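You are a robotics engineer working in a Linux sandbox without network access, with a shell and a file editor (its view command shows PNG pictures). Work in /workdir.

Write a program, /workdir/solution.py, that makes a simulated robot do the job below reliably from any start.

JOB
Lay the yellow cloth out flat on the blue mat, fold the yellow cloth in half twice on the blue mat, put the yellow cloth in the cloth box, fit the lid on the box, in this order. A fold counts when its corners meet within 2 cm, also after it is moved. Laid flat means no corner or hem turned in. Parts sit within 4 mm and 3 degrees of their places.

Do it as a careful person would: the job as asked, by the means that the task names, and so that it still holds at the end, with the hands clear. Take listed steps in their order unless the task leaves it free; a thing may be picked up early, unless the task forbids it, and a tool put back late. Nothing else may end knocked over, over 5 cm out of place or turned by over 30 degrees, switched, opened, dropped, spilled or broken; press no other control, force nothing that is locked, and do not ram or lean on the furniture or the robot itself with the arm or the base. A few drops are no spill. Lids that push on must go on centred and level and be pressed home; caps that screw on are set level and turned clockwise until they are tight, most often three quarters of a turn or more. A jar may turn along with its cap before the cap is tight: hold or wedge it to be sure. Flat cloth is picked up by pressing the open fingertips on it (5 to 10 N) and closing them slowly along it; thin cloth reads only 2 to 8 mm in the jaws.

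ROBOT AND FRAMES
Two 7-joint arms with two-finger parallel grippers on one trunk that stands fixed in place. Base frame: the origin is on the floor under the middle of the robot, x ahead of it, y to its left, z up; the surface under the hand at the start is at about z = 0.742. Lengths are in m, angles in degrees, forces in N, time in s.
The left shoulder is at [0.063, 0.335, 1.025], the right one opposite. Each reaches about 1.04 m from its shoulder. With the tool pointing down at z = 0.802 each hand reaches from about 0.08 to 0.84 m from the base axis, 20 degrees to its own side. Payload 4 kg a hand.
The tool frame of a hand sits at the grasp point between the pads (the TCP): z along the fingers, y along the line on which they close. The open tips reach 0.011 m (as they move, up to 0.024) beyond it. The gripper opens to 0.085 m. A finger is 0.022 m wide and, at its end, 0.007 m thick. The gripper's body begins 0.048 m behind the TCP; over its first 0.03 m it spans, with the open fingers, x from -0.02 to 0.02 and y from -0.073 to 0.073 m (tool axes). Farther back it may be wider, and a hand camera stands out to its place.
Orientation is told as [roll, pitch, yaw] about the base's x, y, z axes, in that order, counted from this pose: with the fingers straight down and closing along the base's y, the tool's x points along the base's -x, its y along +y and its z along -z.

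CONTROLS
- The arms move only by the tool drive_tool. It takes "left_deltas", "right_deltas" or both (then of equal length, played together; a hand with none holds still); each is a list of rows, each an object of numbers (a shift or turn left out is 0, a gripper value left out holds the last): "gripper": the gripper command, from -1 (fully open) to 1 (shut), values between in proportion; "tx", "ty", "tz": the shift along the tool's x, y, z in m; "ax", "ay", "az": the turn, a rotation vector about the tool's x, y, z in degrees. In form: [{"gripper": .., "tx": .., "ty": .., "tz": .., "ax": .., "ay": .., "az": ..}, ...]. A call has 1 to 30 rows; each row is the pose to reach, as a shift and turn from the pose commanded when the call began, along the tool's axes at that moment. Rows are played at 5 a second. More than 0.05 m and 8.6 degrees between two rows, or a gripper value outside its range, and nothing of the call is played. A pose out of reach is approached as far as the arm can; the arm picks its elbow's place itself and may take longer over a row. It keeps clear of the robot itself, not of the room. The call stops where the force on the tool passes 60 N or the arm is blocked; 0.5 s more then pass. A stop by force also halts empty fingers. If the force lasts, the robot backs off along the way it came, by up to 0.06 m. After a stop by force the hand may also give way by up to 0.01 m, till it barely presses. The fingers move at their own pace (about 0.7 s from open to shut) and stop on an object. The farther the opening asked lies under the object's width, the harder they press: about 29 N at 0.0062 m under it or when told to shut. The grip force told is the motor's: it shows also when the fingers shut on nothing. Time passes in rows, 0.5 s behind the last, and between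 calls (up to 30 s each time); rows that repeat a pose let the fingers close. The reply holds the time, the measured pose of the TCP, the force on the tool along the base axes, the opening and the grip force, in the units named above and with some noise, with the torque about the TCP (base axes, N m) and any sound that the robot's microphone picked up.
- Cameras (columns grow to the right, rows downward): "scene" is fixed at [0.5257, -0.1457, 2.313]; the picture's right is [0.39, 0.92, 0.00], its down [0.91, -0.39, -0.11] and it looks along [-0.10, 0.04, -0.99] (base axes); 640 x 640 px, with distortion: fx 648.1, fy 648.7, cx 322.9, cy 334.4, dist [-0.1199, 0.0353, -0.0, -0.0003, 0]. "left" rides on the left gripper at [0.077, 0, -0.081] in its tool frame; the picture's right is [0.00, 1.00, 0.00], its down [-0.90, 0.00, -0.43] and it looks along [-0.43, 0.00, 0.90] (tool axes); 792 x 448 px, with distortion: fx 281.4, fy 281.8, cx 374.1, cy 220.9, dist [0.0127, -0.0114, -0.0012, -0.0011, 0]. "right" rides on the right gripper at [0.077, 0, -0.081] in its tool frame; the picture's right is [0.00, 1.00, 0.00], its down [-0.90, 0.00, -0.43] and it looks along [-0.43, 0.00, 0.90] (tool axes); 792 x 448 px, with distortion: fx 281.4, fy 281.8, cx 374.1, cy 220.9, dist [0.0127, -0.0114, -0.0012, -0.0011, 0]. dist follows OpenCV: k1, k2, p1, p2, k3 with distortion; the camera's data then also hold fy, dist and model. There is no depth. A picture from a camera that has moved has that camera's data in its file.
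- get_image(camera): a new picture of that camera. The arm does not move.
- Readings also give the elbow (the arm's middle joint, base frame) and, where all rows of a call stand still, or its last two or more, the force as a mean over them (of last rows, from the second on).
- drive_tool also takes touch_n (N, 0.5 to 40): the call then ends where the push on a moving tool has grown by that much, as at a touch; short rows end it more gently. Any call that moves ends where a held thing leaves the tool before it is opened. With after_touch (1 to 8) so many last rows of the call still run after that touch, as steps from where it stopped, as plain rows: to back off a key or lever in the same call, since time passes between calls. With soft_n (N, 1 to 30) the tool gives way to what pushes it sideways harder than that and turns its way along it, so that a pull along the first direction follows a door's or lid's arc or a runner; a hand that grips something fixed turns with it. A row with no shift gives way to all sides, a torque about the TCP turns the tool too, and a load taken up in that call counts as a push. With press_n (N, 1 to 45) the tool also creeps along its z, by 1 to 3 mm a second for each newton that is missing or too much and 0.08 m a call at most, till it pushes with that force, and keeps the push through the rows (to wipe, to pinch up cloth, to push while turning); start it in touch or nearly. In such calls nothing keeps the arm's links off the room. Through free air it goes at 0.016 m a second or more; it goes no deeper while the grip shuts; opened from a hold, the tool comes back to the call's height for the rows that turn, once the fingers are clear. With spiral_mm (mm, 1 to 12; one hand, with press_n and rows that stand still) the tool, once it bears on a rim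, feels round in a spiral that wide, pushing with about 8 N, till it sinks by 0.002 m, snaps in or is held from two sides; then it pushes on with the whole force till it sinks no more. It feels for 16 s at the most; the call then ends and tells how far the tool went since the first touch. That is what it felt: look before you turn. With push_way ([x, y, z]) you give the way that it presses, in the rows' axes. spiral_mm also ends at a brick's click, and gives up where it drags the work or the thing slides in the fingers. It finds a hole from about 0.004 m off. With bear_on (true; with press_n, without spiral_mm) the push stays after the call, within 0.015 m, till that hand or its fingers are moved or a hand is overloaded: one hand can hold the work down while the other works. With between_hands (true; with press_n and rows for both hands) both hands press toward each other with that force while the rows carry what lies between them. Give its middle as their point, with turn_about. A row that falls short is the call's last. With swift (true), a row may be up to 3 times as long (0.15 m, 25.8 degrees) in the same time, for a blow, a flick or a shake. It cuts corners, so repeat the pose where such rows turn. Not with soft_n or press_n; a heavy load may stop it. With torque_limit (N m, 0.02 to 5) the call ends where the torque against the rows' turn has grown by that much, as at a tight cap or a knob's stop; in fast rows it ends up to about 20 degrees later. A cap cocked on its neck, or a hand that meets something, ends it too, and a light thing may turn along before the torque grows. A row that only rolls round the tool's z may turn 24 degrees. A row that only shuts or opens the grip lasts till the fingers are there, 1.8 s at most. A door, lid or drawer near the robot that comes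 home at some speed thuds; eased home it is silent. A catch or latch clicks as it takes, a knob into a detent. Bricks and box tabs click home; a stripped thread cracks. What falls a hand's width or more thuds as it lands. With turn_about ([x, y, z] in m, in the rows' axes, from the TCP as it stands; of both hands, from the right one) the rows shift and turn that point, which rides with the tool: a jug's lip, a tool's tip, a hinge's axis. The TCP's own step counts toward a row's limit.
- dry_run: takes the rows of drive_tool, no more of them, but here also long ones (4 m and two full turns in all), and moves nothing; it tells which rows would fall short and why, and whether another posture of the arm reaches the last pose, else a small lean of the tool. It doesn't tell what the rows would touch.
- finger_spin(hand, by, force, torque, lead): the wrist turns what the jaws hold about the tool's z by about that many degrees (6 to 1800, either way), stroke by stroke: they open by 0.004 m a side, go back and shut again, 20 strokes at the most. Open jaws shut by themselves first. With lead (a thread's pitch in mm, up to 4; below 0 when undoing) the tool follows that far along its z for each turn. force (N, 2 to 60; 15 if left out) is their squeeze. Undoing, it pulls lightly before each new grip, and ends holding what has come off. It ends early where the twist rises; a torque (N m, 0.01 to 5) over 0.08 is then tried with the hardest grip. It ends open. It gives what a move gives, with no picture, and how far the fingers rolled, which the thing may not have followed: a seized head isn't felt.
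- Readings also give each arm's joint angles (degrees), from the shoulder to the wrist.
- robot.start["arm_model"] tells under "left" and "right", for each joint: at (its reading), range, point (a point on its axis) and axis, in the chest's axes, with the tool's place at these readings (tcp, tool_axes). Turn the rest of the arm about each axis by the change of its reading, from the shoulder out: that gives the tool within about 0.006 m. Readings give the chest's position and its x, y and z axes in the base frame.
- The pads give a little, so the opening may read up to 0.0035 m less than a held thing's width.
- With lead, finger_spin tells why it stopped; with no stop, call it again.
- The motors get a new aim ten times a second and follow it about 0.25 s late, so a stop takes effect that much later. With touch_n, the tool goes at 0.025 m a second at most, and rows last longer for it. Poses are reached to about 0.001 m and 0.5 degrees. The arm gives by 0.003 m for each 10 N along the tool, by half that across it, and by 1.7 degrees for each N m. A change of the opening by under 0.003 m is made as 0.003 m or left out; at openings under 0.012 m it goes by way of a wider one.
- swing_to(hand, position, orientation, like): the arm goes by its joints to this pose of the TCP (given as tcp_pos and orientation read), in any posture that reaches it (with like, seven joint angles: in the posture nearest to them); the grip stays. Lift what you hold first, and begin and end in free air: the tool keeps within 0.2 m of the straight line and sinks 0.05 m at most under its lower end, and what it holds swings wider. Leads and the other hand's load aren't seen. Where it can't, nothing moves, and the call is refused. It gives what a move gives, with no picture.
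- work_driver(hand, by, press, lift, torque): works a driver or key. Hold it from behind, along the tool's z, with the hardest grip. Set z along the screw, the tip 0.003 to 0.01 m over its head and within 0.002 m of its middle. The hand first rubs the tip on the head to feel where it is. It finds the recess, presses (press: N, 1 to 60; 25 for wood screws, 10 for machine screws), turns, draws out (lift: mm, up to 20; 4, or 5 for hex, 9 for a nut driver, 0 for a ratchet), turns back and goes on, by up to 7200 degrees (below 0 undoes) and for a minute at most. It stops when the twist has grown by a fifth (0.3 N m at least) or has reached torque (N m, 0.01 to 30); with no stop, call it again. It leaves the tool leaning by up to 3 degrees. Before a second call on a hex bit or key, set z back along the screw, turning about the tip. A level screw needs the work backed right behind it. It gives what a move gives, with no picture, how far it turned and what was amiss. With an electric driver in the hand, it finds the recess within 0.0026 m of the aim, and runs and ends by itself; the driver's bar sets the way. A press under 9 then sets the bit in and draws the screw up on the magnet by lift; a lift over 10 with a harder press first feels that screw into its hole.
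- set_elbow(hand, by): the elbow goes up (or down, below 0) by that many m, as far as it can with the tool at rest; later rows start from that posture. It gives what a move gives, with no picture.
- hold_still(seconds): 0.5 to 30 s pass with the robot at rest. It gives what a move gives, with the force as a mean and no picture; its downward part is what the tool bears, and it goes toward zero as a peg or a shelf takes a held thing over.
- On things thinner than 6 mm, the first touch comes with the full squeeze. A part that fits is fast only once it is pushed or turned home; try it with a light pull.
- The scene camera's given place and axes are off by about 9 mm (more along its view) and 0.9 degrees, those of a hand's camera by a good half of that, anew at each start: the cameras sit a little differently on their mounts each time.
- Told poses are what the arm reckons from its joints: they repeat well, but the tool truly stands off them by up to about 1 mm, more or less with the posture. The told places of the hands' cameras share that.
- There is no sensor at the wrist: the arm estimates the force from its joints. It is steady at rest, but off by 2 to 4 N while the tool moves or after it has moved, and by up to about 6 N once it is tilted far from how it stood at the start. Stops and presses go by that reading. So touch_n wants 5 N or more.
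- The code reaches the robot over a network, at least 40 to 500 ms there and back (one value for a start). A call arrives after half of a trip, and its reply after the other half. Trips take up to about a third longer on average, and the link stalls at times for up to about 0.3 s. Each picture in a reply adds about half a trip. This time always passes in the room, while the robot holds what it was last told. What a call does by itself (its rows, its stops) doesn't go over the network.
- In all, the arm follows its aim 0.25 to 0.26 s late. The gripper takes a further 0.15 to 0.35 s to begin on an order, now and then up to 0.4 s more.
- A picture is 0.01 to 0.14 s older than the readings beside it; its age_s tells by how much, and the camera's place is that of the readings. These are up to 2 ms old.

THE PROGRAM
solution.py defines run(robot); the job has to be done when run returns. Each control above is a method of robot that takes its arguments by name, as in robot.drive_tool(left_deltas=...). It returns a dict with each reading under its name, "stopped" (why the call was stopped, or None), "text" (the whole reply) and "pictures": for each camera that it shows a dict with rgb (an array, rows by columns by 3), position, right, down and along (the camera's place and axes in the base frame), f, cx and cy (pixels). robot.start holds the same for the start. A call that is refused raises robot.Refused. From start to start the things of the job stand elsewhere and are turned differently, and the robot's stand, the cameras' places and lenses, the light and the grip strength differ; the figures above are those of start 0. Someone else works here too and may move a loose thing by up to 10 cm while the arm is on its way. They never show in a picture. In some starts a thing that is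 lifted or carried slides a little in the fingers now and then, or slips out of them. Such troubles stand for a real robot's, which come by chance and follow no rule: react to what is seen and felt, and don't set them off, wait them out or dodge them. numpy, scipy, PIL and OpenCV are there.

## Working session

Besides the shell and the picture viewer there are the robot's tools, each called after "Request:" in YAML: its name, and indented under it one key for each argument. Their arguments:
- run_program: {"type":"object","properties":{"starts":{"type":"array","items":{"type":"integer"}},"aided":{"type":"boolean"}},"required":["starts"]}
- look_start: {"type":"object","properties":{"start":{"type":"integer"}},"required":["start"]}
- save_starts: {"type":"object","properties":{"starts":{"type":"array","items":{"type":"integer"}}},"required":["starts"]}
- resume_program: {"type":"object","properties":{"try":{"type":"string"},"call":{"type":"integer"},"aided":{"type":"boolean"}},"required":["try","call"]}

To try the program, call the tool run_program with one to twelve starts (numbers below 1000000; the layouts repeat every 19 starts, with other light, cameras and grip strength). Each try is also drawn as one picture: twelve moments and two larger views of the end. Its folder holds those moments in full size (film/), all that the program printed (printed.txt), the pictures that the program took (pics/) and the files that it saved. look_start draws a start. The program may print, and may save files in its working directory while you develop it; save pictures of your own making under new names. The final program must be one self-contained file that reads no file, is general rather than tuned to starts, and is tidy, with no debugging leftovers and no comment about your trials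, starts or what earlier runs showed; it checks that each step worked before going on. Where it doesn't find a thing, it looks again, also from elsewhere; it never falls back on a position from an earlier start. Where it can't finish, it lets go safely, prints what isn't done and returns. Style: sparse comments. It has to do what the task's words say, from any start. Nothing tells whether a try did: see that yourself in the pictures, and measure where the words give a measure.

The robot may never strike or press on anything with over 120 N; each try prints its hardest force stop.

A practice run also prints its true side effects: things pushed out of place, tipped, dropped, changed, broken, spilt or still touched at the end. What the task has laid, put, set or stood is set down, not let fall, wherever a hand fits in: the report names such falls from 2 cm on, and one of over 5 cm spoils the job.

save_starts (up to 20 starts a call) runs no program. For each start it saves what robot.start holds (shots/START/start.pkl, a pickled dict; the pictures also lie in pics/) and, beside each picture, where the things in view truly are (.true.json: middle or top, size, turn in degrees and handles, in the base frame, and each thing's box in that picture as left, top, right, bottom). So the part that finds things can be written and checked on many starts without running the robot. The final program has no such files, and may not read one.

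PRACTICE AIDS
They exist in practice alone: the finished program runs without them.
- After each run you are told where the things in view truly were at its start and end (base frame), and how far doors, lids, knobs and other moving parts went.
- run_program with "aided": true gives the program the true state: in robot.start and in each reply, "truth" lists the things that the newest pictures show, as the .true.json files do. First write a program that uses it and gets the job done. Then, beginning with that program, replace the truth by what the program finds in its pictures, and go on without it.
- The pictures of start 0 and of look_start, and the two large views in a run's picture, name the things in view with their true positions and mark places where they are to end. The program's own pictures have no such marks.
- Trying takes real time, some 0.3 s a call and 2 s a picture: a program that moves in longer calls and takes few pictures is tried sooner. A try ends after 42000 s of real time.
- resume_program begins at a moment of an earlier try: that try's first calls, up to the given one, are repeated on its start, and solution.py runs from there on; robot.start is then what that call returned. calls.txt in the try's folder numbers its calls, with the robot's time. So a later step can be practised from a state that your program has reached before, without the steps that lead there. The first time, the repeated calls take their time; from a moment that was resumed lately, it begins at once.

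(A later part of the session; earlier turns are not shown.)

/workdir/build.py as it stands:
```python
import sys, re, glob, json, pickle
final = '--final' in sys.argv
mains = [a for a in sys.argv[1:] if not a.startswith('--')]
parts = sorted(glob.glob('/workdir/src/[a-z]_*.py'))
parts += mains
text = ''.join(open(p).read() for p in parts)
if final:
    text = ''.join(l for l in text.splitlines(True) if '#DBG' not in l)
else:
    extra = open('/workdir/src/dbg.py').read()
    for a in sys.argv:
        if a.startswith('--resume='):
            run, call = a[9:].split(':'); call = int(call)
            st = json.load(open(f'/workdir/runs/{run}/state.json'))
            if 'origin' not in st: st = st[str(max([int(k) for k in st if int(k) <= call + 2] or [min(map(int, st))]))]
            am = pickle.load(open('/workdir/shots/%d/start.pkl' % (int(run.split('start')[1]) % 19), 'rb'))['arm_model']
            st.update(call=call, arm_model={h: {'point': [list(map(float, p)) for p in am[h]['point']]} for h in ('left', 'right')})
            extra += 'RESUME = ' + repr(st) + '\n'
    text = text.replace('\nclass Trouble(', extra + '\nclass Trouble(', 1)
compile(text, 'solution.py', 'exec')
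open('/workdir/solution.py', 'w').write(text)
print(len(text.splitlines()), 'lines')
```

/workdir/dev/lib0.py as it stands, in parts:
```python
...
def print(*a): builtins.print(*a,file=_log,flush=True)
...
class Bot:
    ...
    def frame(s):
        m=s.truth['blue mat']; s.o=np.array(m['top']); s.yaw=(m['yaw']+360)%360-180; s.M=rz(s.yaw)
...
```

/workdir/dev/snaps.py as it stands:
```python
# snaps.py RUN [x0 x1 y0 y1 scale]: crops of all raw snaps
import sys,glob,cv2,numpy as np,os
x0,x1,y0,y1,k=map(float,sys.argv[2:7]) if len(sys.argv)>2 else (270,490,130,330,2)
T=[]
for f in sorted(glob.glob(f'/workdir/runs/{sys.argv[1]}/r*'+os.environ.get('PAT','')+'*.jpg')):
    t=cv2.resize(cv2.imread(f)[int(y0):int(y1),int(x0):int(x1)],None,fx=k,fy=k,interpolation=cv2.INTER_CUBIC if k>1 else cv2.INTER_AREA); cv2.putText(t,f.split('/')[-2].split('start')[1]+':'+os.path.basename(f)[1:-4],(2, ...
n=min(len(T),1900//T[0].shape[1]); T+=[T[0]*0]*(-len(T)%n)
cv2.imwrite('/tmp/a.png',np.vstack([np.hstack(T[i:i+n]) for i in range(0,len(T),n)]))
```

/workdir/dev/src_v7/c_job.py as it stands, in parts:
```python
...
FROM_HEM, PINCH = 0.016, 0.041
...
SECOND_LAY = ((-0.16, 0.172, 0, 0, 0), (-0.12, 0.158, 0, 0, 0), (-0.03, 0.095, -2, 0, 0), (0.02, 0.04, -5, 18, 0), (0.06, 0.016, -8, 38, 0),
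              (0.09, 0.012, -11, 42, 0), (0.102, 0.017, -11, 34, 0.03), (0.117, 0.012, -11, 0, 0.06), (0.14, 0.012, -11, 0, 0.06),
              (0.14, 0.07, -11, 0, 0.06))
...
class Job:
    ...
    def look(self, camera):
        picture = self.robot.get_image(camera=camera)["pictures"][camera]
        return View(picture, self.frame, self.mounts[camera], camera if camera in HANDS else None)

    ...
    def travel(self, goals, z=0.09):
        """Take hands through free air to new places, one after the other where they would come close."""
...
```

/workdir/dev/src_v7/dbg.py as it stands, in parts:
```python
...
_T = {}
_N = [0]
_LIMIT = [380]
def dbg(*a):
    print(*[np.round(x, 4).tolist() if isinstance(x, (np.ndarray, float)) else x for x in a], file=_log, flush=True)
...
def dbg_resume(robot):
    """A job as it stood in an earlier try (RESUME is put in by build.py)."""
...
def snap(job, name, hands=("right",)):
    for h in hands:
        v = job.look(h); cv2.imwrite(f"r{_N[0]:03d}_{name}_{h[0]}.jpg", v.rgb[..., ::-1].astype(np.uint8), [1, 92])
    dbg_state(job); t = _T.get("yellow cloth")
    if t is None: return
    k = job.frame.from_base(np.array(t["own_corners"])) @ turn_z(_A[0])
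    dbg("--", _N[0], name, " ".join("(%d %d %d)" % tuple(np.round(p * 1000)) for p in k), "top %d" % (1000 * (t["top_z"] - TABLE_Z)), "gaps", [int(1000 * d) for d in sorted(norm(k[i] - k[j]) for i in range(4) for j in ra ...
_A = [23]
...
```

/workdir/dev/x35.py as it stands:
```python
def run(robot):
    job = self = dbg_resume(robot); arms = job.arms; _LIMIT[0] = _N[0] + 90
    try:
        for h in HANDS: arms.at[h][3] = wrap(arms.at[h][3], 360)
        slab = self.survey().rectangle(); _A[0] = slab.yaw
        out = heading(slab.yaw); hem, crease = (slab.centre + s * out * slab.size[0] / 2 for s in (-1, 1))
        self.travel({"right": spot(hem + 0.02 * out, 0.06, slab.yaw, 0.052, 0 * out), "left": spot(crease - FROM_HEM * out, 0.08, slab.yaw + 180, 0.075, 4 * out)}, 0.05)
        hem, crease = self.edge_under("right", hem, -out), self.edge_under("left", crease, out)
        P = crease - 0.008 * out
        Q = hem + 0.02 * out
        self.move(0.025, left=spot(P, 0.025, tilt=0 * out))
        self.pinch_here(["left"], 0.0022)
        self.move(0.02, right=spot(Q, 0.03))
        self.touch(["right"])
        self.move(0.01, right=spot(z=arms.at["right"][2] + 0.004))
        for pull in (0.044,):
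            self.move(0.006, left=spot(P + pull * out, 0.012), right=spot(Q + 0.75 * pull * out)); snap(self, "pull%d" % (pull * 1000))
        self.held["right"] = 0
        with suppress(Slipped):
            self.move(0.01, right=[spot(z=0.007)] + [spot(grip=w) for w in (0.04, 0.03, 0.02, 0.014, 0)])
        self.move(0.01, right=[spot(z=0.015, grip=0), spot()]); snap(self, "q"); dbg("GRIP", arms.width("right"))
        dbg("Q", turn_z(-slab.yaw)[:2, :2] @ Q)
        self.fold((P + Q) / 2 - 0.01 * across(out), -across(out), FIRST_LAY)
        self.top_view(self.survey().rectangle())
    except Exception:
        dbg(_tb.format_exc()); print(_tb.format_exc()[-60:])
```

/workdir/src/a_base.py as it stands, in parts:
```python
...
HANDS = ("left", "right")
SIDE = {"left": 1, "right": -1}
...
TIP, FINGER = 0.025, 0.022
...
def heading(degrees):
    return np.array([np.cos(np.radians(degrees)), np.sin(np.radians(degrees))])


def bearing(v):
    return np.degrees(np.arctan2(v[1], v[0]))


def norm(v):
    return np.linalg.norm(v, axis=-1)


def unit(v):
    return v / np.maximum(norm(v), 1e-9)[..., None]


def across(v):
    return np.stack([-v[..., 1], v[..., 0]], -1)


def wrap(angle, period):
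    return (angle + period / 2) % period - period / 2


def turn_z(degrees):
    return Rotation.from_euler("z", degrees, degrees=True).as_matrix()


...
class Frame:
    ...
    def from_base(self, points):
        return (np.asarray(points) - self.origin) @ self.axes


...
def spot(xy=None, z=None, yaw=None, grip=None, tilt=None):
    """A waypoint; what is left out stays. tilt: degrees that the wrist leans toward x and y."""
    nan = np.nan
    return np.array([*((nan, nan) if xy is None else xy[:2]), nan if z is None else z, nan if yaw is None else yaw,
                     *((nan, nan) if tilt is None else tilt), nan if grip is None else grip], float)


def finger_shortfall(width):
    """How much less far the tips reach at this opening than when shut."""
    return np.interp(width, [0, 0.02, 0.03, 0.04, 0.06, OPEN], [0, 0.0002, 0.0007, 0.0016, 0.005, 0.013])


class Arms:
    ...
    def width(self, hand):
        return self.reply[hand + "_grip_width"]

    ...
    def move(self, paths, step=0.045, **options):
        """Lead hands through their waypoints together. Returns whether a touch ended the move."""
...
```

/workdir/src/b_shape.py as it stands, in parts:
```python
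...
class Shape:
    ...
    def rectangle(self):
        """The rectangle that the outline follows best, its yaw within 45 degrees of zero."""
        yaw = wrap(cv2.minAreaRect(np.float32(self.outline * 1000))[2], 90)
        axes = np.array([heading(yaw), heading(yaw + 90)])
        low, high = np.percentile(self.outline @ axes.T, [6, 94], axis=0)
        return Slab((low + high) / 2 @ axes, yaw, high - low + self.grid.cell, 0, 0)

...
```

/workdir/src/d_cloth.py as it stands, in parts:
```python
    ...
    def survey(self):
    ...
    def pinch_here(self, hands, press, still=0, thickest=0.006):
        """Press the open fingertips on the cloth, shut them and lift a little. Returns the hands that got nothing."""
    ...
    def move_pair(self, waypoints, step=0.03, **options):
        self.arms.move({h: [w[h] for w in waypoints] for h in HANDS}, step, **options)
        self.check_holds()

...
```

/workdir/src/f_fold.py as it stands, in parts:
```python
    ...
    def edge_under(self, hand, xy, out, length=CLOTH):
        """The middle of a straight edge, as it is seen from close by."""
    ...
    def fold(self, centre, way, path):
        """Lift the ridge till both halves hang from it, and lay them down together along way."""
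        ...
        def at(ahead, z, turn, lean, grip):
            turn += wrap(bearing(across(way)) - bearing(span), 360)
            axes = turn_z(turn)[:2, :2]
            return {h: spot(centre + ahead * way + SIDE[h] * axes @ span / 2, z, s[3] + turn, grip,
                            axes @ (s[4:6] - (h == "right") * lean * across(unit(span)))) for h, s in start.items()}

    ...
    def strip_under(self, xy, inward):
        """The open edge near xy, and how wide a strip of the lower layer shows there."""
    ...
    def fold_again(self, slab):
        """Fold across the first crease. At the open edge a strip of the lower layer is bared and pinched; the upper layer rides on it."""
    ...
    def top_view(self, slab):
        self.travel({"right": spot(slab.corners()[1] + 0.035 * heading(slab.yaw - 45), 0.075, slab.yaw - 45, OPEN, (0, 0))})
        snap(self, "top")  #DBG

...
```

Request:
resume_program:
  try: "064_start10"
  call: 123
  aided: true

```text
start 10: the program ran to its end; ended at 285 s after 31 calls; force stops 0; side effects: none; picture: runs/073_start10/film.png
truly, at the start (base frame, m): yellow cloth middle [0.454, 0.008, 0.759], its own corners [[0.424, 0.048, 0.742], [0.358, -0.033, 0.751], [0.498, -0.059, 0.747], [0.517, 0.138, 0.746]], 31% lying open; blue mat top [0.461, -0.048, 0.742], turned -176.0 degrees; cloth box top [0.436, -0.394, 0.746], turned -86.0 degrees; box lid middle [0.404, 0.31, 0.761], turned -125.0 degrees; cloth box middle [0.436, -0.394, 0.764], turned -86.0 degrees
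truly, at the end (base frame, m): yellow cloth middle [0.44, -0.019, 0.745], its own corners [[0.352, 0.075, 0.746], [0.335, 0.039, 0.747], [0.331, 0.024, 0.744], [0.339, 0.04, 0.747]], 28% lying open; blue mat top [0.461, -0.048, 0.742], turned -176.0 degrees; cloth box top [0.436, -0.394, 0.746], turned -86.0 degrees; box lid middle [0.354, 0.377, 0.761], turned -86.0 degrees
```

```bash
cd /workdir; grep -v "^    #" runs/073_start10/log.txt | cut -c1-160 | tail -14; python3 dev/snaps.py 073_start10 150 600 0 400 0.8
```

```text
edge left [-0.0097, 0.1788, -0.1771]
GRIP 0 l:2.4/36
-- 141 pull44 (-53 207 1) (-64 -99 1) (-60 -95 3) (-48 202 3) top 38 gaps [6, 7]
-- 144 q (-53 207 1) (-77 -74 1) (-77 -71 3) (-56 190 2) top 51 gaps [3, 17]
GRIP 0.0029
Q [-0.0911, 0.0569]
-- 145 up (-39 56 11) (-61 65 42) (-69 48 48) (-59 71 47) top 220 gaps [43, 48]
-- 146 hang (-78 204 16) (-101 212 47) (-107 191 54) (-98 222 52) top 225 gaps [45, 49]
-- 147 down (-78 146 3) (-103 116 5) (-110 101 1) (-99 115 5) top 51 gaps [39, 55]
[152] survey cover 0.277 rect 0.191x0.199 yaw 8 misfit 0.025 corners [([0.064, 0.128], -131, 0.79), ([-0.098, 0.128], -54, 0.72), ([0.085, -0.036], 152, 0.62), 
  TRUE cloth [[-0.1, 0.129, 0.004], [-0.12, 0.094, 0.005], [-0.124, 0.079, 0.002], [-0.115, 0.094, 0.005]] open 0.28 top 0.024 gaps [4, 15, 18, 37, 39, 55]
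LEAN 2
LEAN 6
-- 154 top (-75 145 4) (-101 114 5) (-108 100 2) (-96 114 5) top 24 gaps [4, 15, 18, 37, 39, 55]
```

View /tmp/a.png

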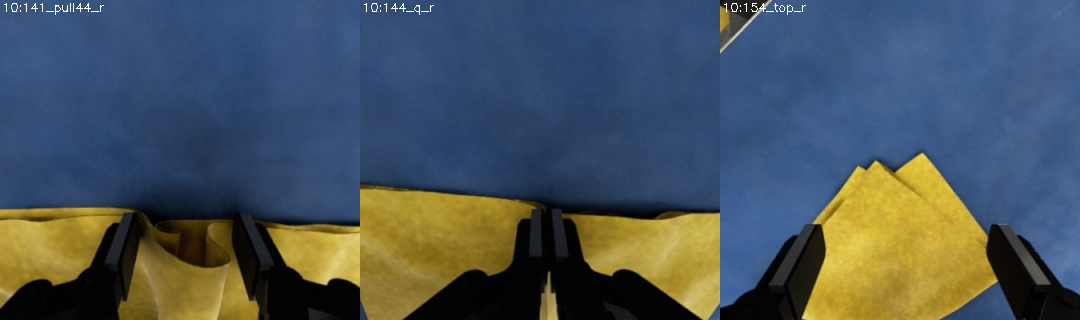

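```bash
cd /workdir && python3 - <<'EOF'
s=open('dev/x35.py').read()
s=s.replace('''        with suppress(Slipped):
            self.move(0.01, right=[spot(z=0.007)] + [spot(grip=w) for w in (0.04, 0.03, 0.02, 0.014, 0)])
''','''        z = arms.at["right"][2] + finger_shortfall(0.052)
        self.move(0.006, right=[spot(z=z + 0.009), spot(grip=0.026), spot(), spot(), spot(z=z - 0.001), spot(), spot(z=z + 0.001)]); snap(self, "narrow")
        with suppress(Slipped):
            self.move(0.01, right=[spot(grip=w) for w in (0.02, 0.014, 0)])
''').replace("for pull in (0.044,):","for pull in (0.024,):")
open('dev/x35.py','w').write(s)
EOF
python3 build.py dev/x35.py --resume=064_start10:123
```

```text
1597 lines
```

Request:
resume_program:
  try: "064_start10"
  call: 123
  aided: true

```text
start 10: the program ran to its end; ended at 292 s after 33 calls; force stops 0; side effects: none; picture: runs/074_start10/film.png
truly, at the start (base frame, m): yellow cloth middle [0.454, 0.008, 0.759], its own corners [[0.424, 0.048, 0.742], [0.358, -0.033, 0.751], [0.498, -0.059, 0.747], [0.517, 0.138, 0.746]], 31% lying open; blue mat top [0.461, -0.048, 0.742], turned -176.0 degrees; cloth box top [0.436, -0.394, 0.746], turned -86.0 degrees; box lid middle [0.404, 0.31, 0.761], turned -125.0 degrees; cloth box middle [0.436, -0.394, 0.764], turned -86.0 degrees
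truly, at the end (base frame, m): yellow cloth middle [0.45, 0.003, 0.749], its own corners [[0.452, 0.127, 0.743], [0.416, 0.117, 0.749], [0.333, 0.042, 0.745], [0.334, 0.05, 0.747]], 29% lying open; blue mat top [0.461, -0.048, 0.742], turned -176.0 degrees; cloth box top [0.436, -0.394, 0.746], turned -86.0 degrees; box lid middle [0.354, 0.377, 0.761], turned -86.0 degrees
```

```bash
cd /workdir; grep -v "^    #" runs/074_start10/log.txt | cut -c1-160 | tail -15; python3 dev/snaps.py 074_start10 150 600 0 400 0.8
```

```text
edge left [-0.0095, 0.1786, -0.1773]
GRIP 0 l:2.4/36
-- 141 pull24 (-69 222 1) (-69 -112 1) (-67 -108 3) (-66 220 3) top 38 gaps [4, 5]
-- 143 narrow (-69 222 1) (-71 -109 1) (-68 -104 4) (-66 220 3) top 38 gaps [4, 6]
-- 146 q (-70 221 1) (-76 -103 1) (-82 -91 2) (-76 205 2) top 39 gaps [13, 16]
GRIP 0.0019
Q [-0.0906, 0.0566]
-- 147 up (6 102 1) (-12 6 1) (-77 41 34) (-73 76 32) top 209 gaps [97, 108]
-- 148 hang (3 174 1) (-21 153 1) (-94 190 38) (-92 214 36) top 215 gaps [104, 109]
-- 149 down (29 174 1) (-17 156 1) (-103 122 3) (-100 129 5) top 38 gaps [87, 92]
[154] survey cover 0.292 rect 0.198x0.213 yaw 9 misfit 0.040 corners [([-0.12, 0.102], -36, 0.85), ([-0.034, 0.164], -63, 0.67), ([-0.092, -0.064], 55, 0.64), (
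  TRUE cloth [[0.003, 0.174, 0.001], [-0.034, 0.167, 0.007], [-0.121, 0.097, 0.003], [-0.12, 0.105, 0.005]] open 0.29 top 0.027 gaps [8, 37, 105, 111]
LEAN 6
LEAN 10
-- 156 top (34 171 1) (-3 170 7) (-102 117 3) (-99 125 5) top 27 gaps [8, 37, 105, 111]
```

View /tmp/a.png

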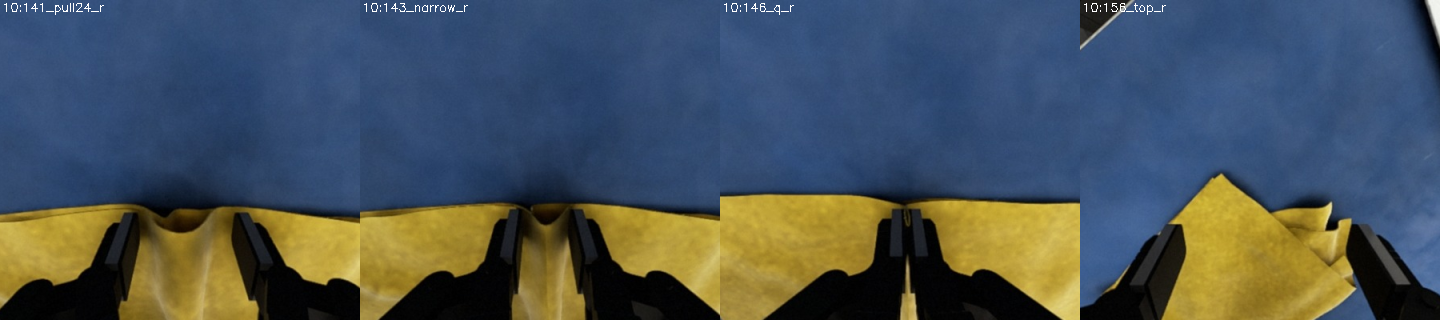

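```bash
cd /workdir && cat > dev/x36.py <<'EOF'

def run(robot):
    job = self = dbg_resume(robot); arms = job.arms; _LIMIT[0] = _N[0] + 90
    try:
        for h in HANDS: arms.at[h][3] = wrap(arms.at[h][3], 360)
        slab = self.survey().rectangle(); _A[0] = slab.yaw
        out = heading(slab.yaw); hem, crease = (slab.centre + s * out * slab.size[0] / 2 for s in (-1, 1))
        self.travel({"right": spot(hem + 0.02 * out, 0.05, slab.yaw, PINCH, -14 * out), "left": spot(crease - FROM_HEM * out, 0.08, slab.yaw + 180, PINCH, 4 * out)}, 0.05)
        hem, crease = self.edge_under("right", hem, -out), self.edge_under("left", crease, out)
        P = crease - 0.04 * out
        self.move(0.025, left=spot(P, 0.025))
        self.pinch_here(["left"], 0.0022); snap(self, "pinched")
        for pull in (0.008, 0.014, 0.02, 0.026, 0.032):
            self.move(0.006, left=spot(P + pull * out, 0.02)); snap(self, "pull%d" % (pull * 1000))
            hem, strip = self.strip_under(hem, out)
            if strip > 0.0085: break
        hem = self.edge_under("right", hem, -out)
        self.move(0.025, right=spot(hem + (np.clip(strip - 0.0035, 0.004, 0.007) - FINGER / 2) * out, 0.016, tilt=2 * out))
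        self.pinch_here(["right"], 0.0022); snap(self, "q")
        self.move(0.01, left=spot(P + 0.008 * out, 0.08), right=spot(z=0.08)); snap(self, "lift")
        self.fold((P + hem) / 2 - 0.01 * across(out), -across(out), SECOND_LAY)
        self.top_view(self.survey().rectangle())
    except Exception:
        dbg(_tb.format_exc()); print(_tb.format_exc()[-60:])
EOF
python3 build.py dev/x36.py --resume=064_start10:123
```

```text
1592 lines
```

Request:
resume_program:
  try: "064_start10"
  call: 123
  aided: true

```text
start 10: the program ran to its end; ended at 279 s after 37 calls; force stops 0; side effects: none; picture: runs/075_start10/film.png
truly, at the start (base frame, m): yellow cloth middle [0.454, 0.008, 0.759], its own corners [[0.424, 0.048, 0.742], [0.358, -0.033, 0.751], [0.498, -0.059, 0.747], [0.517, 0.138, 0.746]], 31% lying open; blue mat top [0.461, -0.048, 0.742], turned -176.0 degrees; cloth box top [0.436, -0.394, 0.746], turned -86.0 degrees; box lid middle [0.404, 0.31, 0.761], turned -125.0 degrees; cloth box middle [0.436, -0.394, 0.764], turned -86.0 degrees
truly, at the end (base frame, m): yellow cloth middle [0.441, -0.03, 0.746], its own corners [[0.348, 0.056, 0.744], [0.333, 0.026, 0.751], [0.335, 0.022, 0.743], [0.381, 0.065, 0.745]], 28% lying open; blue mat top [0.461, -0.048, 0.742], turned -176.0 degrees; cloth box top [0.436, -0.394, 0.746], turned -86.0 degrees; box lid middle [0.354, 0.377, 0.761], turned -86.0 degrees; cloth box middle [0.436, -0.394, 0.764], turned -86.0 degrees
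```

```bash
cd /workdir; grep -v "^    #" runs/075_start10/log.txt | cut -c1-160 | tail -n +3; python3 dev/snaps.py 075_start10 150 600 0 400 0.7
```

```text
edge right [-0.0024, 0.1769, -0.1839]
edge left [-0.0099, 0.1787, -0.1771]
GRIP 0 l:1.6/37
-- 135 pinched (-94 234 1) (-97 -123 1) (-95 -116 3) (-95 229 2) top 29 gaps [5, 7]
-- 137 pull8 (-94 234 1) (-97 -123 1) (-95 -111 3) (-95 220 2) top 34 gaps [12, 13]
STRIP [5, 5, 7] [8, 7, 7, 11, 18, 16, 6, 5, 4, 5, 5] 11
-- 140 pull14 (-94 234 1) (-97 -123 1) (-93 -108 3) (-94 217 2) top 35 gaps [16, 16]
STRIP [-1, -1, 1] [12, 12, 12, 11, 9, 9, 8, 8] 16
edge right [0.0007, 0.1765, -0.1716]
GRIP 0 r:1.3/37
-- 148 q (-106 219 1) (-122 -91 1) (-116 -81 3) (-105 204 3) top 39 gaps [11, 15]
-- 150 lift (-110 190 1) (-131 -58 1) (-125 -48 2) (-109 176 2) top 98 gaps [11, 14]
-- 151 up (-106 48 12) (-127 42 44) (-117 28 40) (-75 77 10) top 199 gaps [71, 71]
-- 152 hang (-107 185 18) (-128 190 49) (-119 175 45) (-77 219 14) top 204 gaps [68, 68]
-- 153 down (-105 118 2) (-123 89 9) (-122 80 2) (-71 124 3) top 41 gaps [63, 67]
[158] survey cover 0.270 rect 0.192x0.186 yaw 0 misfit 0.019 corners [([0.073, 0.11], -137, 0.82), ([-0.103, 0.108], -52, 0.66), ([0.075, -0.06], 145, 0.63), ([
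  TRUE cloth [[-0.105, 0.11, 0.002], [-0.122, 0.081, 0.009], [-0.121, 0.077, 0.001], [-0.072, 0.117, 0.003]] open 0.28 top 0.025 gaps [9, 34, 34, 36, 62, 63]
LEAN 4
-- 160 top (-107 109 2) (-123 80 9) (-121 75 1) (-73 116 3) top 25 gaps [9, 34, 34, 36, 62, 63]
```

View /tmp/a.png

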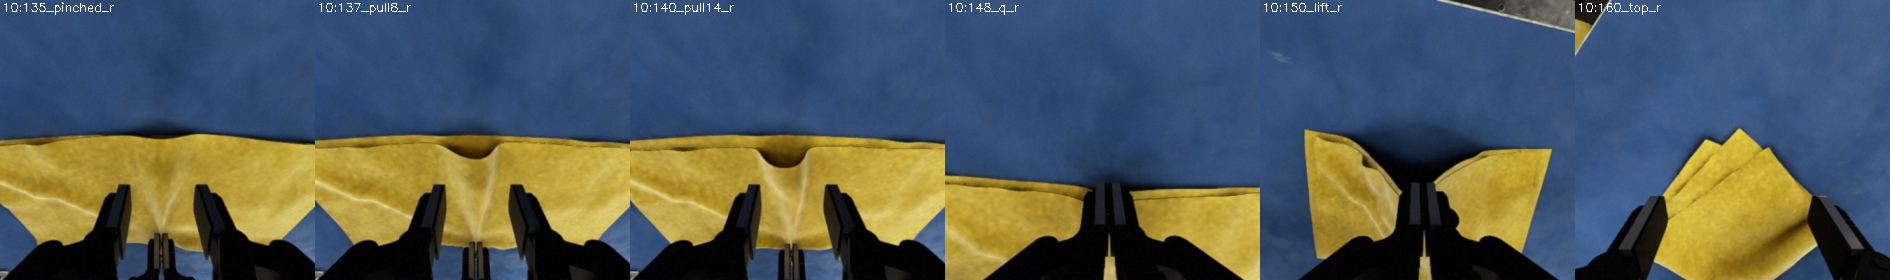

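```bash
cd /workdir && cat dev/f2s.py | head -30; python3 dev/f2s.py 064 | cut -c1-260
```

```text
# f2s.py RUN [starts]: corners through the second fold, as Ua La Lb Ub
import sys,glob,numpy as np,re
ds=[f'/workdir/runs/{sys.argv[1]}_start{s}' for s in sys.argv[2:]] or sorted(glob.glob(f'/workdir/runs/{sys.argv[1]}_*'))
P=lambda l:np.array([[int(x) for x in m.split()] for m in re.findall(r'\((-?\d+ -?\d+ -?\d+)\)',l)])
gap=lambda k:max(np.linalg.norm(a-b) for a in k for b in k)
for d in ds:
    for part in open(d+'/log.txt').read().split('STEP the second fold')[1:]:
        part=re.split(r'STEP (packed|open|edge|hem)',part)[0]; S={}
        for m in re.finditer(r'^-- (\d+) (\w+) (.*)',part,re.M): S.setdefault(m[2],[]).append((m[1],P(m[3])))
        if 'up' not in S: continue
        k0,k=S['drag'][0][1],S['pinch'][0][1]; o=np.argsort(k[:,1]); mv=S['drag'][-1][1][:,0]*1.01-k0[:,0]
        (La,Ua),(Lb,Ub)=sorted(o[:2],key=lambda i:mv[i]),sorted(o[2:],key=lambda i:mv[i])
        strips=[int(np.median(eval(x) or [0])) for x in re.findall(r'STRIP \[.*?\] (\[.*?\])',part)]
        rel=lambda k,ax:'a(%d %d) b(%d %d)'%(*(k[Ua]-k[La])[ax],*(k[Ub]-k[Lb])[ax])
        stack=lambda k:' '.join('(%d %d)'%tuple((k[i]-k[Lb])[:2]) for i in (Ua,La,Ub))+' G%d'%gap(k)
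        print(d.split('start')[1]+':'+S['pinch'][0][0],strips,'H',rel(k0,[0,1]),'pin',rel(k,[0,1]),' '.join(re.findall(r'GRIP \d (.*)',part.split(' up ')[0])))
        print('     up',rel(S['up'][0][1],[0,2]),'z',S['up'][0][1][[La,Lb],2],*(['hang',rel(S['hang'][0][1],[0,2]),S['hang'][0][1][[La,Lb],2]] if 'hang' in S else []),*['| '+n[:3]+' '+stack(k) for n in ('down','top') for _,k in S.get(n,[])])
10:150 [0, 2, 8] H a(-3 1) b(-4 0) pin a(16 -3) b(3 0) l:4.0/5 r:1.6/37 l:2.9/37
     up a(8 3) b(0 4) z [22 22] hang a(8 3) b(0 5) [27 27] | dow (0 -15) (-2 -3) (4 0) G16 | top (-1 -14) (-3 -3) (3 0) G15 | top (-1 -7) (-2 -1) (3 0) G9
11:274 [0, 7, 8] H a(-6 -4) b(-3 -5) pin a(5 -5) b(12 -5) l:1.6/34 r:1.6/35
     up a(5 1) b(10 2) z [23 23] hang a(4 1) b(10 2) [28 29] | dow (4 -17) (5 -6) (9 2) G19 | top (4 -16) (6 -5) (9 1) G17 | top (0 -8) (3 -3) (7 -1) G10
12:175 [0, 7, 9] H a(-5 2) b(-6 -1) pin a(2 3) b(13 5) l:1.5/31 r:1.5/31
     up a(1 2) b(8 2) z [23 25] hang a(2 1) b(7 2) [28 30] | dow (5 -10) (10 1) (6 3) G13 | top (7 -10) (10 1) (7 2) G12 | top (2 -2) (5 2) (-1 -1) G7
15:149 [0, 13] H a(-4 2) b(-3 -2) pin a(11 1) b(15 2) l:2.0/15 r:2.0/7 r:1.6/39
     up a(8 1) b(13 3) z [23 23] hang a(6 0) b(11 3) [29 29] | dow (10 -11) (9 -2) (13 1) G15 | top (11 -7) (10 0) (13 2) G13 | top (4 -8) (4 -2) (3 -18) G18
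15:311 [0, 4, 11] H a(-9 4) b(-8 3) pin a(8 4) b(12 5) l:1.6/39 r:1.2/39
     up a(12 0) b(22 -13) z [29 34] hang a(12 0) b(21 -14) [34 41] | dow (1 -20) (3 -11) (9 3) G24 | top (3 -18) (4 -9) (1 -5) G18 | top (-2 -13) (2 -2) (-26 -42) G49
16:177 [0, 2, 10] H a(-5 1) b(-8 -2) pin a(4 6) b(18 5) l:2.0/27 r:1.6/26
     up a(15 4) b(18 0) z [20 23] hang a(13 5) b(17 0) [25 30] | dow (14 -13) (6 0) (18 3) G19 | top (11 -11) (4 1) (18 2) G18 | top (12 -10) (5 1) (9 -7) G16
16:333 [0, 6, 12] H a(-10 -1) b(-8 -9) pin a(7 -1) b(15 -7) l:2.0/27 r:1.6/27
     up a(0 3) b(13 4) z [23 23] hang a(-1 3) b(12 5) [28 28] | dow (-4 -13) (5 4) (12 0) G20 | top (-10 -13) (-3 4) (13 -2) G25 | top (-12 -1) (-7 15) (13 -2) G26
17:271 [0, 6, 10] H a(-5 4) b(-6 0) pin a(12 1) b(-1 -1) l:1.4/26 r:0.4/26 r:1.4/26
     up a(10 3) b(4 -3) z [17 54] hang a(11 3) b(4 -4) [21 59] | dow (36 31) (34 37) (3 5) G50
17:387 [0, 2, 10] H a(-10 -1) b(-5 -5) pin a(16 -9) b(5 -9) l:1.4/25 r:0.7/26
     up a(28 -13) b(0 21) z [29  1] hang a(28 -14) b(2 24) [34  3]
3:185 [0, 2, 14] H a(-8 0) b(-6 -5) pin a(17 -4) b(18 -3) l:1.7/31 r:1.7/31
     up a(12 3) b(21 5) z [20 21] hang a(12 3) b(21 4) [25 26] | dow (23 -10) (17 -5) (20 -2) G25 | top (15 -3) (11 2) (19 -3) G19 | top (7 -4) (5 -1) (33 -6) G33
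3:331 [3, 15] H a(-8 8) b(10 7) pin a(9 6) b(25 5) l:1.7/31 r:1.3/31
     up a(6 5) b(17 3) z [25 18]
4:146 [0, 9] H a(-1 -5) b(-9 -3) pin a(12 -5) b(3 -3) l:1.5/29 r:1.5/29
     up a(19 -3) b(16 2) z [25 24] hang a(19 -3) b(16 1) [30 30] | dow (10 -7) (-8 -8) (17 2) G27 | top (11 -5) (-6 -5) (17 2) G24 | top (17 -4) (-2 -2) (-12 -29) G38
5:149 [0, 3, 9] H a(-1 2) b(-3 -15) pin a(18 -5) b(9 -19) l:2.1/26 r:1.5/26
     up a(9 3) b(9 13) z [23 22] hang a(9 4) b(8 15) [27 27] | dow (2 -21) (0 -2) (13 -8) G25 | top (1 -22) (1 -2) (13 -9) G25 | top (-6 -18) (-5 -1) (4 -18) G27
6:127 [0, 8] H a(-5 4) b(-1 -10) pin a(6 4) b(18 -6) l:1.6/30 r:1.6/30
     up a(6 9) b(18 6) z [20 21] hang a(4 9) b(20 6) [26 27] | dow (-6 -22) (-5 0) (14 -1) G29 | top (-9 -21) (-6 1) (14 -1) G30 | top (-5 2) (-3 19) (12 -3) G26
6:277 [0, 0, 6, 13] H a(-6 -2) b(-8 -4) pin a(14 -4) b(11 -6) l:1.6/29 r:1.6/30
     up a(12 2) b(12 4) z [23 24] hang a(12 2) b(11 6) [28 29] | dow (8 -16) (5 -1) (11 1) G18 | top (8 -15) (4 -1) (10 0) G17 | top (6 -7) (3 1) (7 -3) G9
7:161 [0, 0, 4, 7, 10] H a(-12 1) b(-5 0) pin a(1 3) b(12 1) l:1.6/41 r:1.6/42
     up a(-4 7) b(9 6) z [24 23] hang a(-5 7) b(9 6) [29 28] | dow (-1 -23) (9 -6) (5 -5) G23 | top (-1 -23) (10 -6) (6 -5) G23 | top (-3 -17) (5 -3) (-3 -16) G17
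7:327 [0, 4, 10] H a(-4 4) b(-4 0) pin a(3 6) b(19 6) l:1.6/41 r:1.6/41
     up a(6 7) b(15 2) z [20 22] hang a(6 6) b(15 2) [26 28] | dow (5 -20) (10 -1) (11 2) G22 | top (5 -19) (9 -1) (11 3) G22 | top (4 -5) (7 1) (5 1) G7
```

```bash
cd /workdir && cat > dev/st.py <<'EOF'
# st.py RUN [starts]: corners through the stow, as Ua La Ub relative to Lb
import sys,glob,numpy as np,re
ds=[f'/workdir/runs/{sys.argv[1]}_start{s}' for s in sys.argv[2:]] or sorted(glob.glob(f'/workdir/runs/{sys.argv[1]}_*'))
P=lambda l:np.array([[int(x) for x in m.split()] for m in re.findall(r'\((-?\d+ -?\d+ -?\d+)\)',l)])
gap=lambda k:max(np.linalg.norm(a-b) for a in k for b in k)
for d in ds:
    for part in open(d+'/log.txt').read().split('STEP the second fold')[1:]:
        part=re.split(r'STEP (packed|open|edge|hem)',part)[0]; S={}; seq=[]
        for m in re.finditer(r'^-- (\d+) (\w+) (.*)',part,re.M): S.setdefault(m[2],[]).append((m[1],P(m[3]))); seq.append((m[2],P(m[3]),m[1]))
        if 'gather' not in S: continue
        k0,k=S['drag'][0][1],S['pinch'][0][1]; o=np.argsort(k[:,1]); mv=S['drag'][-1][1][:,0]*1.01-k0[:,0]
        (La,Ua),(Lb,Ub)=sorted(o[:2],key=lambda i:mv[i]),sorted(o[2:],key=lambda i:mv[i])
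        stack=lambda k:''.join('(%d %d)'%tuple((k[i]-k[Lb])[:2]) for i in (Ua,La,Ub))+'G%d'%gap(k)
        i=[n for n,_,_ in seq].index('down')
        print(d.split('start')[1]+':'+S['gather'][0][0],' '.join(re.findall(r'GRIP \d (.*)',part.split('STEP put')[1])),*['| '+n[:3]+' '+stack(k) for n,k,_ in seq[i+1:]])
EOF
python3 dev/st.py 064 | cut -c1-260
```

```text
10:171 r:2.9/37 | top (-1 -14)(-3 -3)(3 0)G15 | gat (-1 -13)(-3 -1)(3 -1)G13 | dra (-2 -13)(-3 -1)(2 -2)G13 | dra (-1 -7)(-3 0)(3 -1)G8 | rel (-2 -7)(-2 -1)(3 0)G9 | box (-1 -7)(-2 -1)(3 0)G9 | top (-1 -7)(-2 -1)(3 0)G9
11:296 r:5.3/4 r:2.9/35 | top (4 -16)(6 -5)(9 1)G17 | gat (4 -16)(5 -4)(8 -1)G16 | dra (-1 -14)(3 -4)(7 -2)G14 | dra (1 -8)(3 -3)(7 -2)G9 | rel (-1 -8)(2 -4)(6 -2)G10 | box (0 -8)(3 -3)(7 -1)G10 | top (0 -8)(3 -3)(7 -1)G10
12:195 r:2.8/31 | top (7 -10)(10 1)(7 2)G12 | gat (4 -7)(8 3)(4 -6)G12 | dra (1 -8)(9 -1)(0 -6)G13 | dra (1 -4)(6 -1)(-3 -6)G12 | rel (2 -2)(6 1)(-1 0)G7 | box (2 -2)(5 2)(-1 -1)G7 | top (2 -2)(5 2)(-1 -1)G7
15:171 r:3.2/8 r:3.6/6 r:2.8/39 | top (11 -7)(10 0)(13 2)G13 | gat (10 -7)(8 0)(5 -14)G14 | dra (5 -11)(7 -4)(-1 -17)G17 | dra (0 -7)(3 -2)(-4 -17)G17 | rel (1 -8)(3 -3)(-3 -18)G18 | box (4 -8)(4 -2)(3 -18)G18 | top (4 -8)(4 -2)(3 -18)G18
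15:332 r:2.0/8 r:2.0/14 | top (3 -18)(4 -9)(1 -5)G18 | gat (0 -13)(2 -4)(-5 -14)G14 | dra (-6 -12)(-1 -5)(-32 -21)G38 | dra (-5 -10)(1 -1)(-37 -31)G48 | rel (-6 -11)(1 -1)(-38 -32)G49 | box (-2 -13)(2 -2)(-26 -42)G49 | top (-2 -13)(2 -2)(-26 -42)G49
16:197 r:2.0/26 | top (11 -11)(4 1)(18 2)G18 | gat (11 -11)(4 2)(17 0)G17 | dra (5 -15)(5 1)(14 -8)G16 | dra (8 -13)(4 0)(6 -9)G16 | rel (7 -13)(4 0)(6 -9)G15 | box (12 -10)(5 1)(9 -7)G16 | top (12 -10)(5 1)(9 -7)G16
16:353 r:2.8/27 | top (-10 -13)(-3 4)(13 -2)G25 | gat (-10 -7)(-3 9)(12 -3)G22 | dra (-11 0)(2 13)(9 -7)G21 | dra (-12 1)(-2 16)(12 -7)G27 | rel (-11 3)(-1 17)(12 -6)G26 | box (-12 -1)(-7 15)(13 -2)G26 | top (-12 -1)(-7 15)(13 -2)G26
3:205 r:2.6/31 | top (15 -3)(11 2)(19 -3)G19 | gat (14 -2)(9 2)(24 -12)G26 | dra (12 -8)(9 -2)(18 -21)G27 | dra (6 -6)(4 -2)(29 -16)G33 | rel (7 -7)(5 -2)(30 -16)G34 | box (7 -4)(5 -1)(33 -6)G33 | top (7 -4)(5 -1)(33 -6)G33
4:166 r:9.7/26 | top (11 -5)(-6 -5)(17 2)G24 | gat (11 -4)(-6 -5)(14 -3)G20 | dra (9 -8)(-7 -3)(-6 -22)G23 | dra (15 -6)(-3 -2)(-16 -30)G39 | rel (15 -6)(-3 -2)(-17 -28)G39 | box (17 -4)(-2 -2)(-12 -29)G38 | top (17 -4)(-2 -2)(-12 -29)G38
5:169 r:2.4/26 | top (1 -22)(1 -2)(13 -9)G25 | gat (2 -22)(1 -1)(13 -10)G25 | dra (-7 -19)(0 -1)(6 -16)G25 | dra (-9 -16)(-4 0)(0 -18)G27 | rel (-9 -17)(-4 -1)(1 -18)G25 | box (-6 -18)(-5 -1)(4 -18)G27 | top (-6 -18)(-5 -1)(4 -18)G27
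6:147 r:3.2/9 | top (-9 -21)(-6 1)(14 -1)G30 | gat (-10 -16)(-7 4)(15 -3)G28 | dra (-8 0)(4 16)(11 -11)G27 | dra (-3 5)(5 19)(10 -8)G27 | rel (-5 4)(3 19)(9 -8)G27 | box (-5 2)(-3 19)(12 -3)G26 | top (-5 2)(-3 19)(12 -3)G26
6:297 r:2.7/30 | top (8 -15)(4 -1)(10 0)G17 | gat (8 -15)(5 0)(10 -2)G17 | dra (1 -15)(4 -4)(7 -7)G15 | dra (3 -8)(4 0)(5 -5)G9 | rel (4 -9)(4 0)(6 -5)G9 | box (6 -7)(3 1)(7 -3)G9 | top (6 -7)(3 1)(7 -3)G9
7:182 r:2.3/41 | top (-1 -23)(10 -6)(6 -5)G23 | gat (-2 -22)(10 -5)(3 -17)G22 | dra (-5 -21)(9 -4)(-1 -17)G22 | dra (-2 -17)(7 -2)(-1 -18)G18 | rel (-3 -17)(6 -2)(-3 -16)G17 | box (-3 -17)(5 -3)(-3 -16)G17 | top (-3 -17)(5 -3)(-3 -16)G17
7:349 r:4.0/5 r:2.9/41 | top (5 -19)(9 -1)(11 3)G22 | gat (5 -19)(10 -1)(7 0)G19 | dra (2 -14)(10 -1)(7 0)G15 | dra (4 -5)(7 1)(4 0)G7 | rel (4 -5)(7 1)(5 1)G7 | box (4 -5)(7 1)(5 1)G7 | top (4 -5)(7 1)(5 1)G7
```

```bash
cd /workdir && PAT=top python3 dev/snaps.py '064_start*' 270 480 120 300 1.25
```

```text
(no output)
```

View /tmp/a.png

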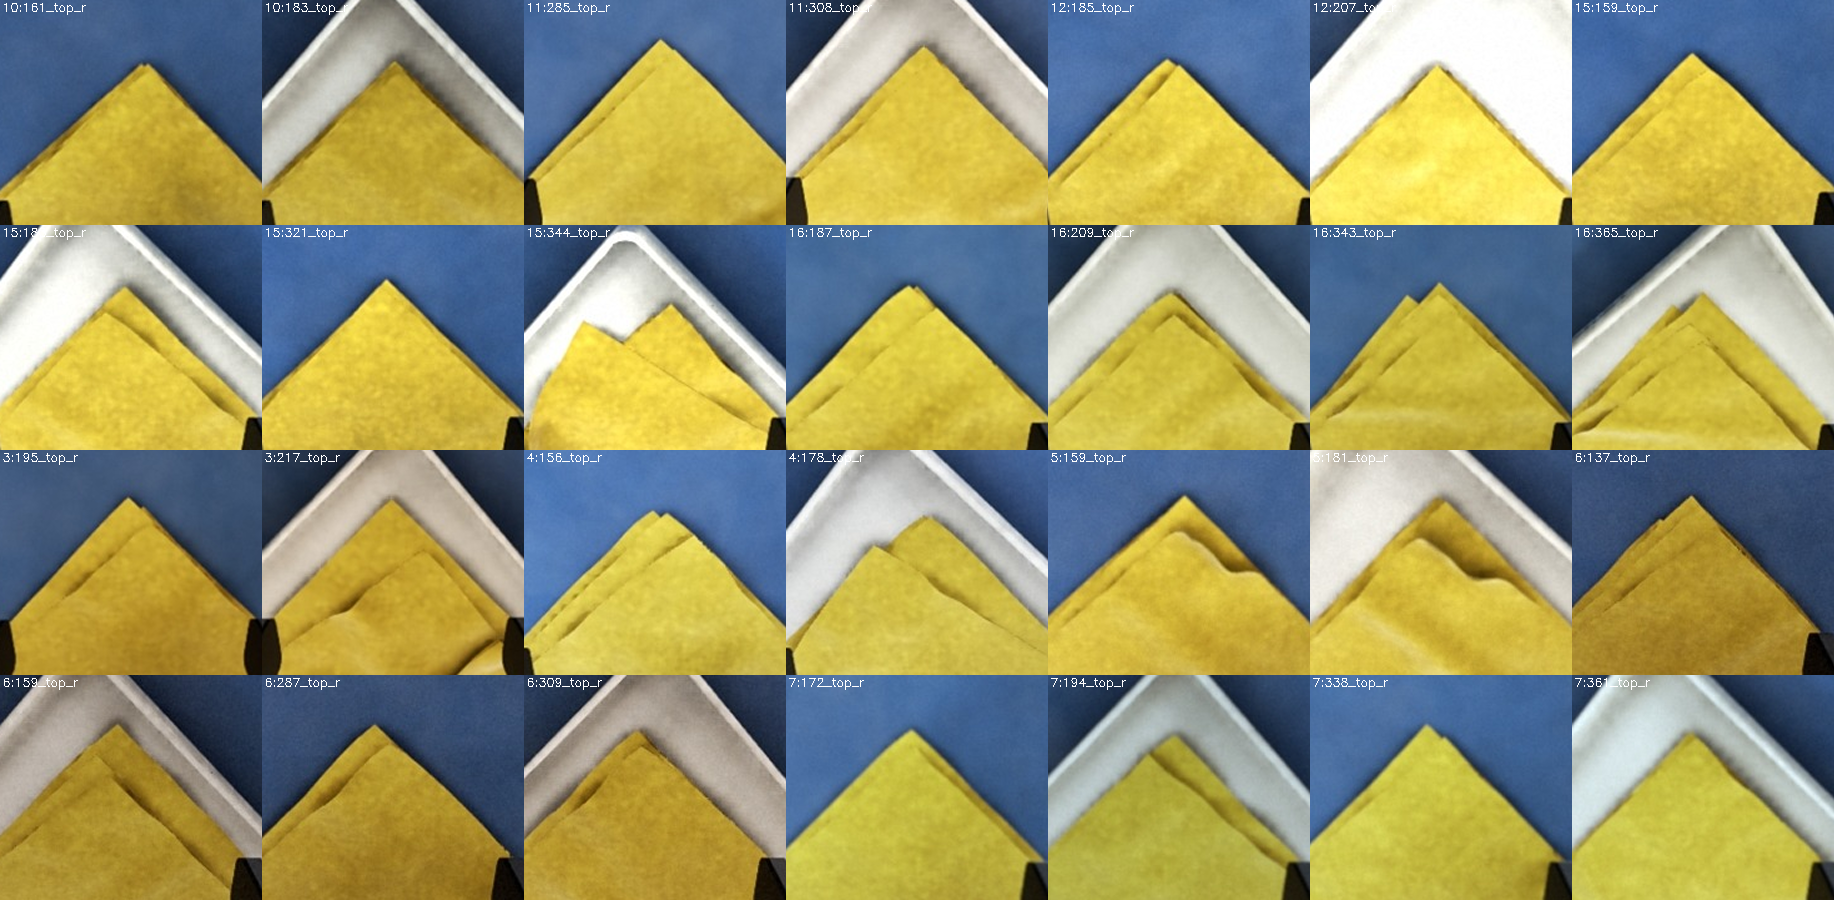

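```bash
cd /workdir && cat > dev/x37.py <<'EOF'

def run(robot):
    job = self = dbg_resume(robot); arms = job.arms; _LIMIT[0] = _N[0] + 150
    def st(name):
        self.look("right"); k = job.frame.from_base(np.array(_T["yellow cloth"]["own_corners"])) @ turn_z(_A[0]) * 1000
        dbg("ST", _N[0], name, "Ua La Ub", *["(%d %d %d)" % tuple(np.round(k[i] - k[0])) for i in (2, 1, 3)], "Lb", np.round(k[0]), "G%d" % max(norm(a - b) for a in k for b in k), arms.width("right"))
    def fold(centre, way, path):
        start = dict(self.arms.at)
        span = start["left"][:2] - start["right"][:2]
        def at(ahead, z, turn, lean, grip, push=0, lean_left=0):
            turn += wrap(bearing(across(way)) - bearing(span), 360)
            axes = turn_z(turn)[:2, :2]
            return {h: spot(centre + ahead * way + SIDE[h] * axes @ (span - push * unit(span)) / 2, z, s[3] + turn, grip,
                            axes @ (s[4:6] - (lean if h == "right" else lean_left) * across(unit(span)))) for h, s in start.items()}
        self.move_pair([{h: spot(z=z) for h in HANDS} for z in (0.14, 0.15, 0.16, 0.17, 0.185, 0.185)], 0.015)
        self.move_pair([at(-0.16, 0.19, 0, 0, 0)] * 5, 0.02); st("hang")
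        for push in (0.004, 0.008, 0.004):
            self.move_pair([at(-0.16, 0.19, 0, 0, 0, push)] * 3, 0.02); st("push%d" % (push * 1000))
        snap(self, "pushed")
        for p in path[:-4]:
            self.move_pair([at(*p, push)], 0.015); st(str(p))
        def again(name, pts, step=0.015):
            self.move_pair([at(0, 0.11, -4, 0, 0, push), at(-0.1, 0.19, 0, 0, 0, push)] + [at(-0.16, 0.19, 0, 0, 0, push)] * 5, 0.02); st("hang")
            self.move_pair([at(a, z, t, l, 0, push, ll) for a, z, t, l, ll in pts], step); st(name)
        again("both lean", [(-0.16, 0.172, 0, 0, 0), (-0.12, 0.158, 0, 0, 0), (-0.03, 0.095, 0, 0, 0), (0.02, 0.04, 0, 18, 18), (0.06, 0.016, 0, 38, 38), (0.09, 0.012, 0, 42, 42)])
        again("early lean", [(-0.16, 0.175, 0, 20, 20), (-0.1, 0.158, 0, 40, 40), (0.0, 0.095, 0, 45, 45), (0.06, 0.04, 0, 45, 45), (0.09, 0.014, 0, 45, 45)])
        again("fast", [(-0.16, 0.172, 0, 0, 0), (-0.1, 0.158, 0, 0, 0), (0.0, 0.095, 0, 0, 0), (0.07, 0.04, 0, 0, 0), (0.11, 0.012, 0, 0, 0)], 0.045)
    self.fold = fold
    try:
        for h in HANDS: arms.at[h][3] = wrap(arms.at[h][3], 360)
        slab = self.survey().rectangle(); _A[0] = slab.yaw
        self.fold_again(slab)
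    except Exception:
        dbg(_tb.format_exc()); print(_tb.format_exc()[-60:])
EOF
python3 build.py dev/x37.py --resume=064_start10:123
```

```text
1602 lines
```

Request:
resume_program:
  try: "064_start10"
  call: 123
  aided: true

```text
start 10: the program ran to its end; ended at 359 s after 83 calls; force stops 0; side effects: viewport cloth is still touched; picture: runs/076_start10/film.png
truly, at the start (base frame, m): yellow cloth middle [0.454, 0.008, 0.759], its own corners [[0.424, 0.048, 0.742], [0.358, -0.033, 0.751], [0.498, -0.059, 0.747], [0.517, 0.138, 0.746]], 31% lying open; blue mat top [0.461, -0.048, 0.742], turned -176.0 degrees; cloth box top [0.436, -0.394, 0.746], turned -86.0 degrees; box lid middle [0.404, 0.31, 0.761], turned -125.0 degrees; cloth box middle [0.436, -0.394, 0.764], turned -86.0 degrees
truly, at the end (base frame, m): yellow cloth middle [0.495, -0.028, 0.748], its own corners [[0.388, 0.035, 0.745], [0.392, 0.035, 0.744], [0.408, 0.037, 0.743], [0.394, 0.035, 0.746]], 25% lying open; blue mat top [0.461, -0.048, 0.742], turned -176.0 degrees; cloth box top [0.436, -0.394, 0.746], turned -86.0 degrees; box lid middle [0.354, 0.377, 0.761], turned -86.0 degrees; cloth box middle [0.436, -0.394, 0.764], turned -86.0 degrees; green gauge plug middle [0.922, -0.105, 0.749], turned 4.0 degrees; green gauge plug middle [0.965, -0.102, 0.749], turned 4.0 degrees; green gauge lead middle [0.954, -0.271, 0.745]; red gauge plug middle [0.976, 0.068, 0.749], turned -176.0 degrees; white gauge plug middle [1.007, -0.1, 0.749], turned 4.0 degrees
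```

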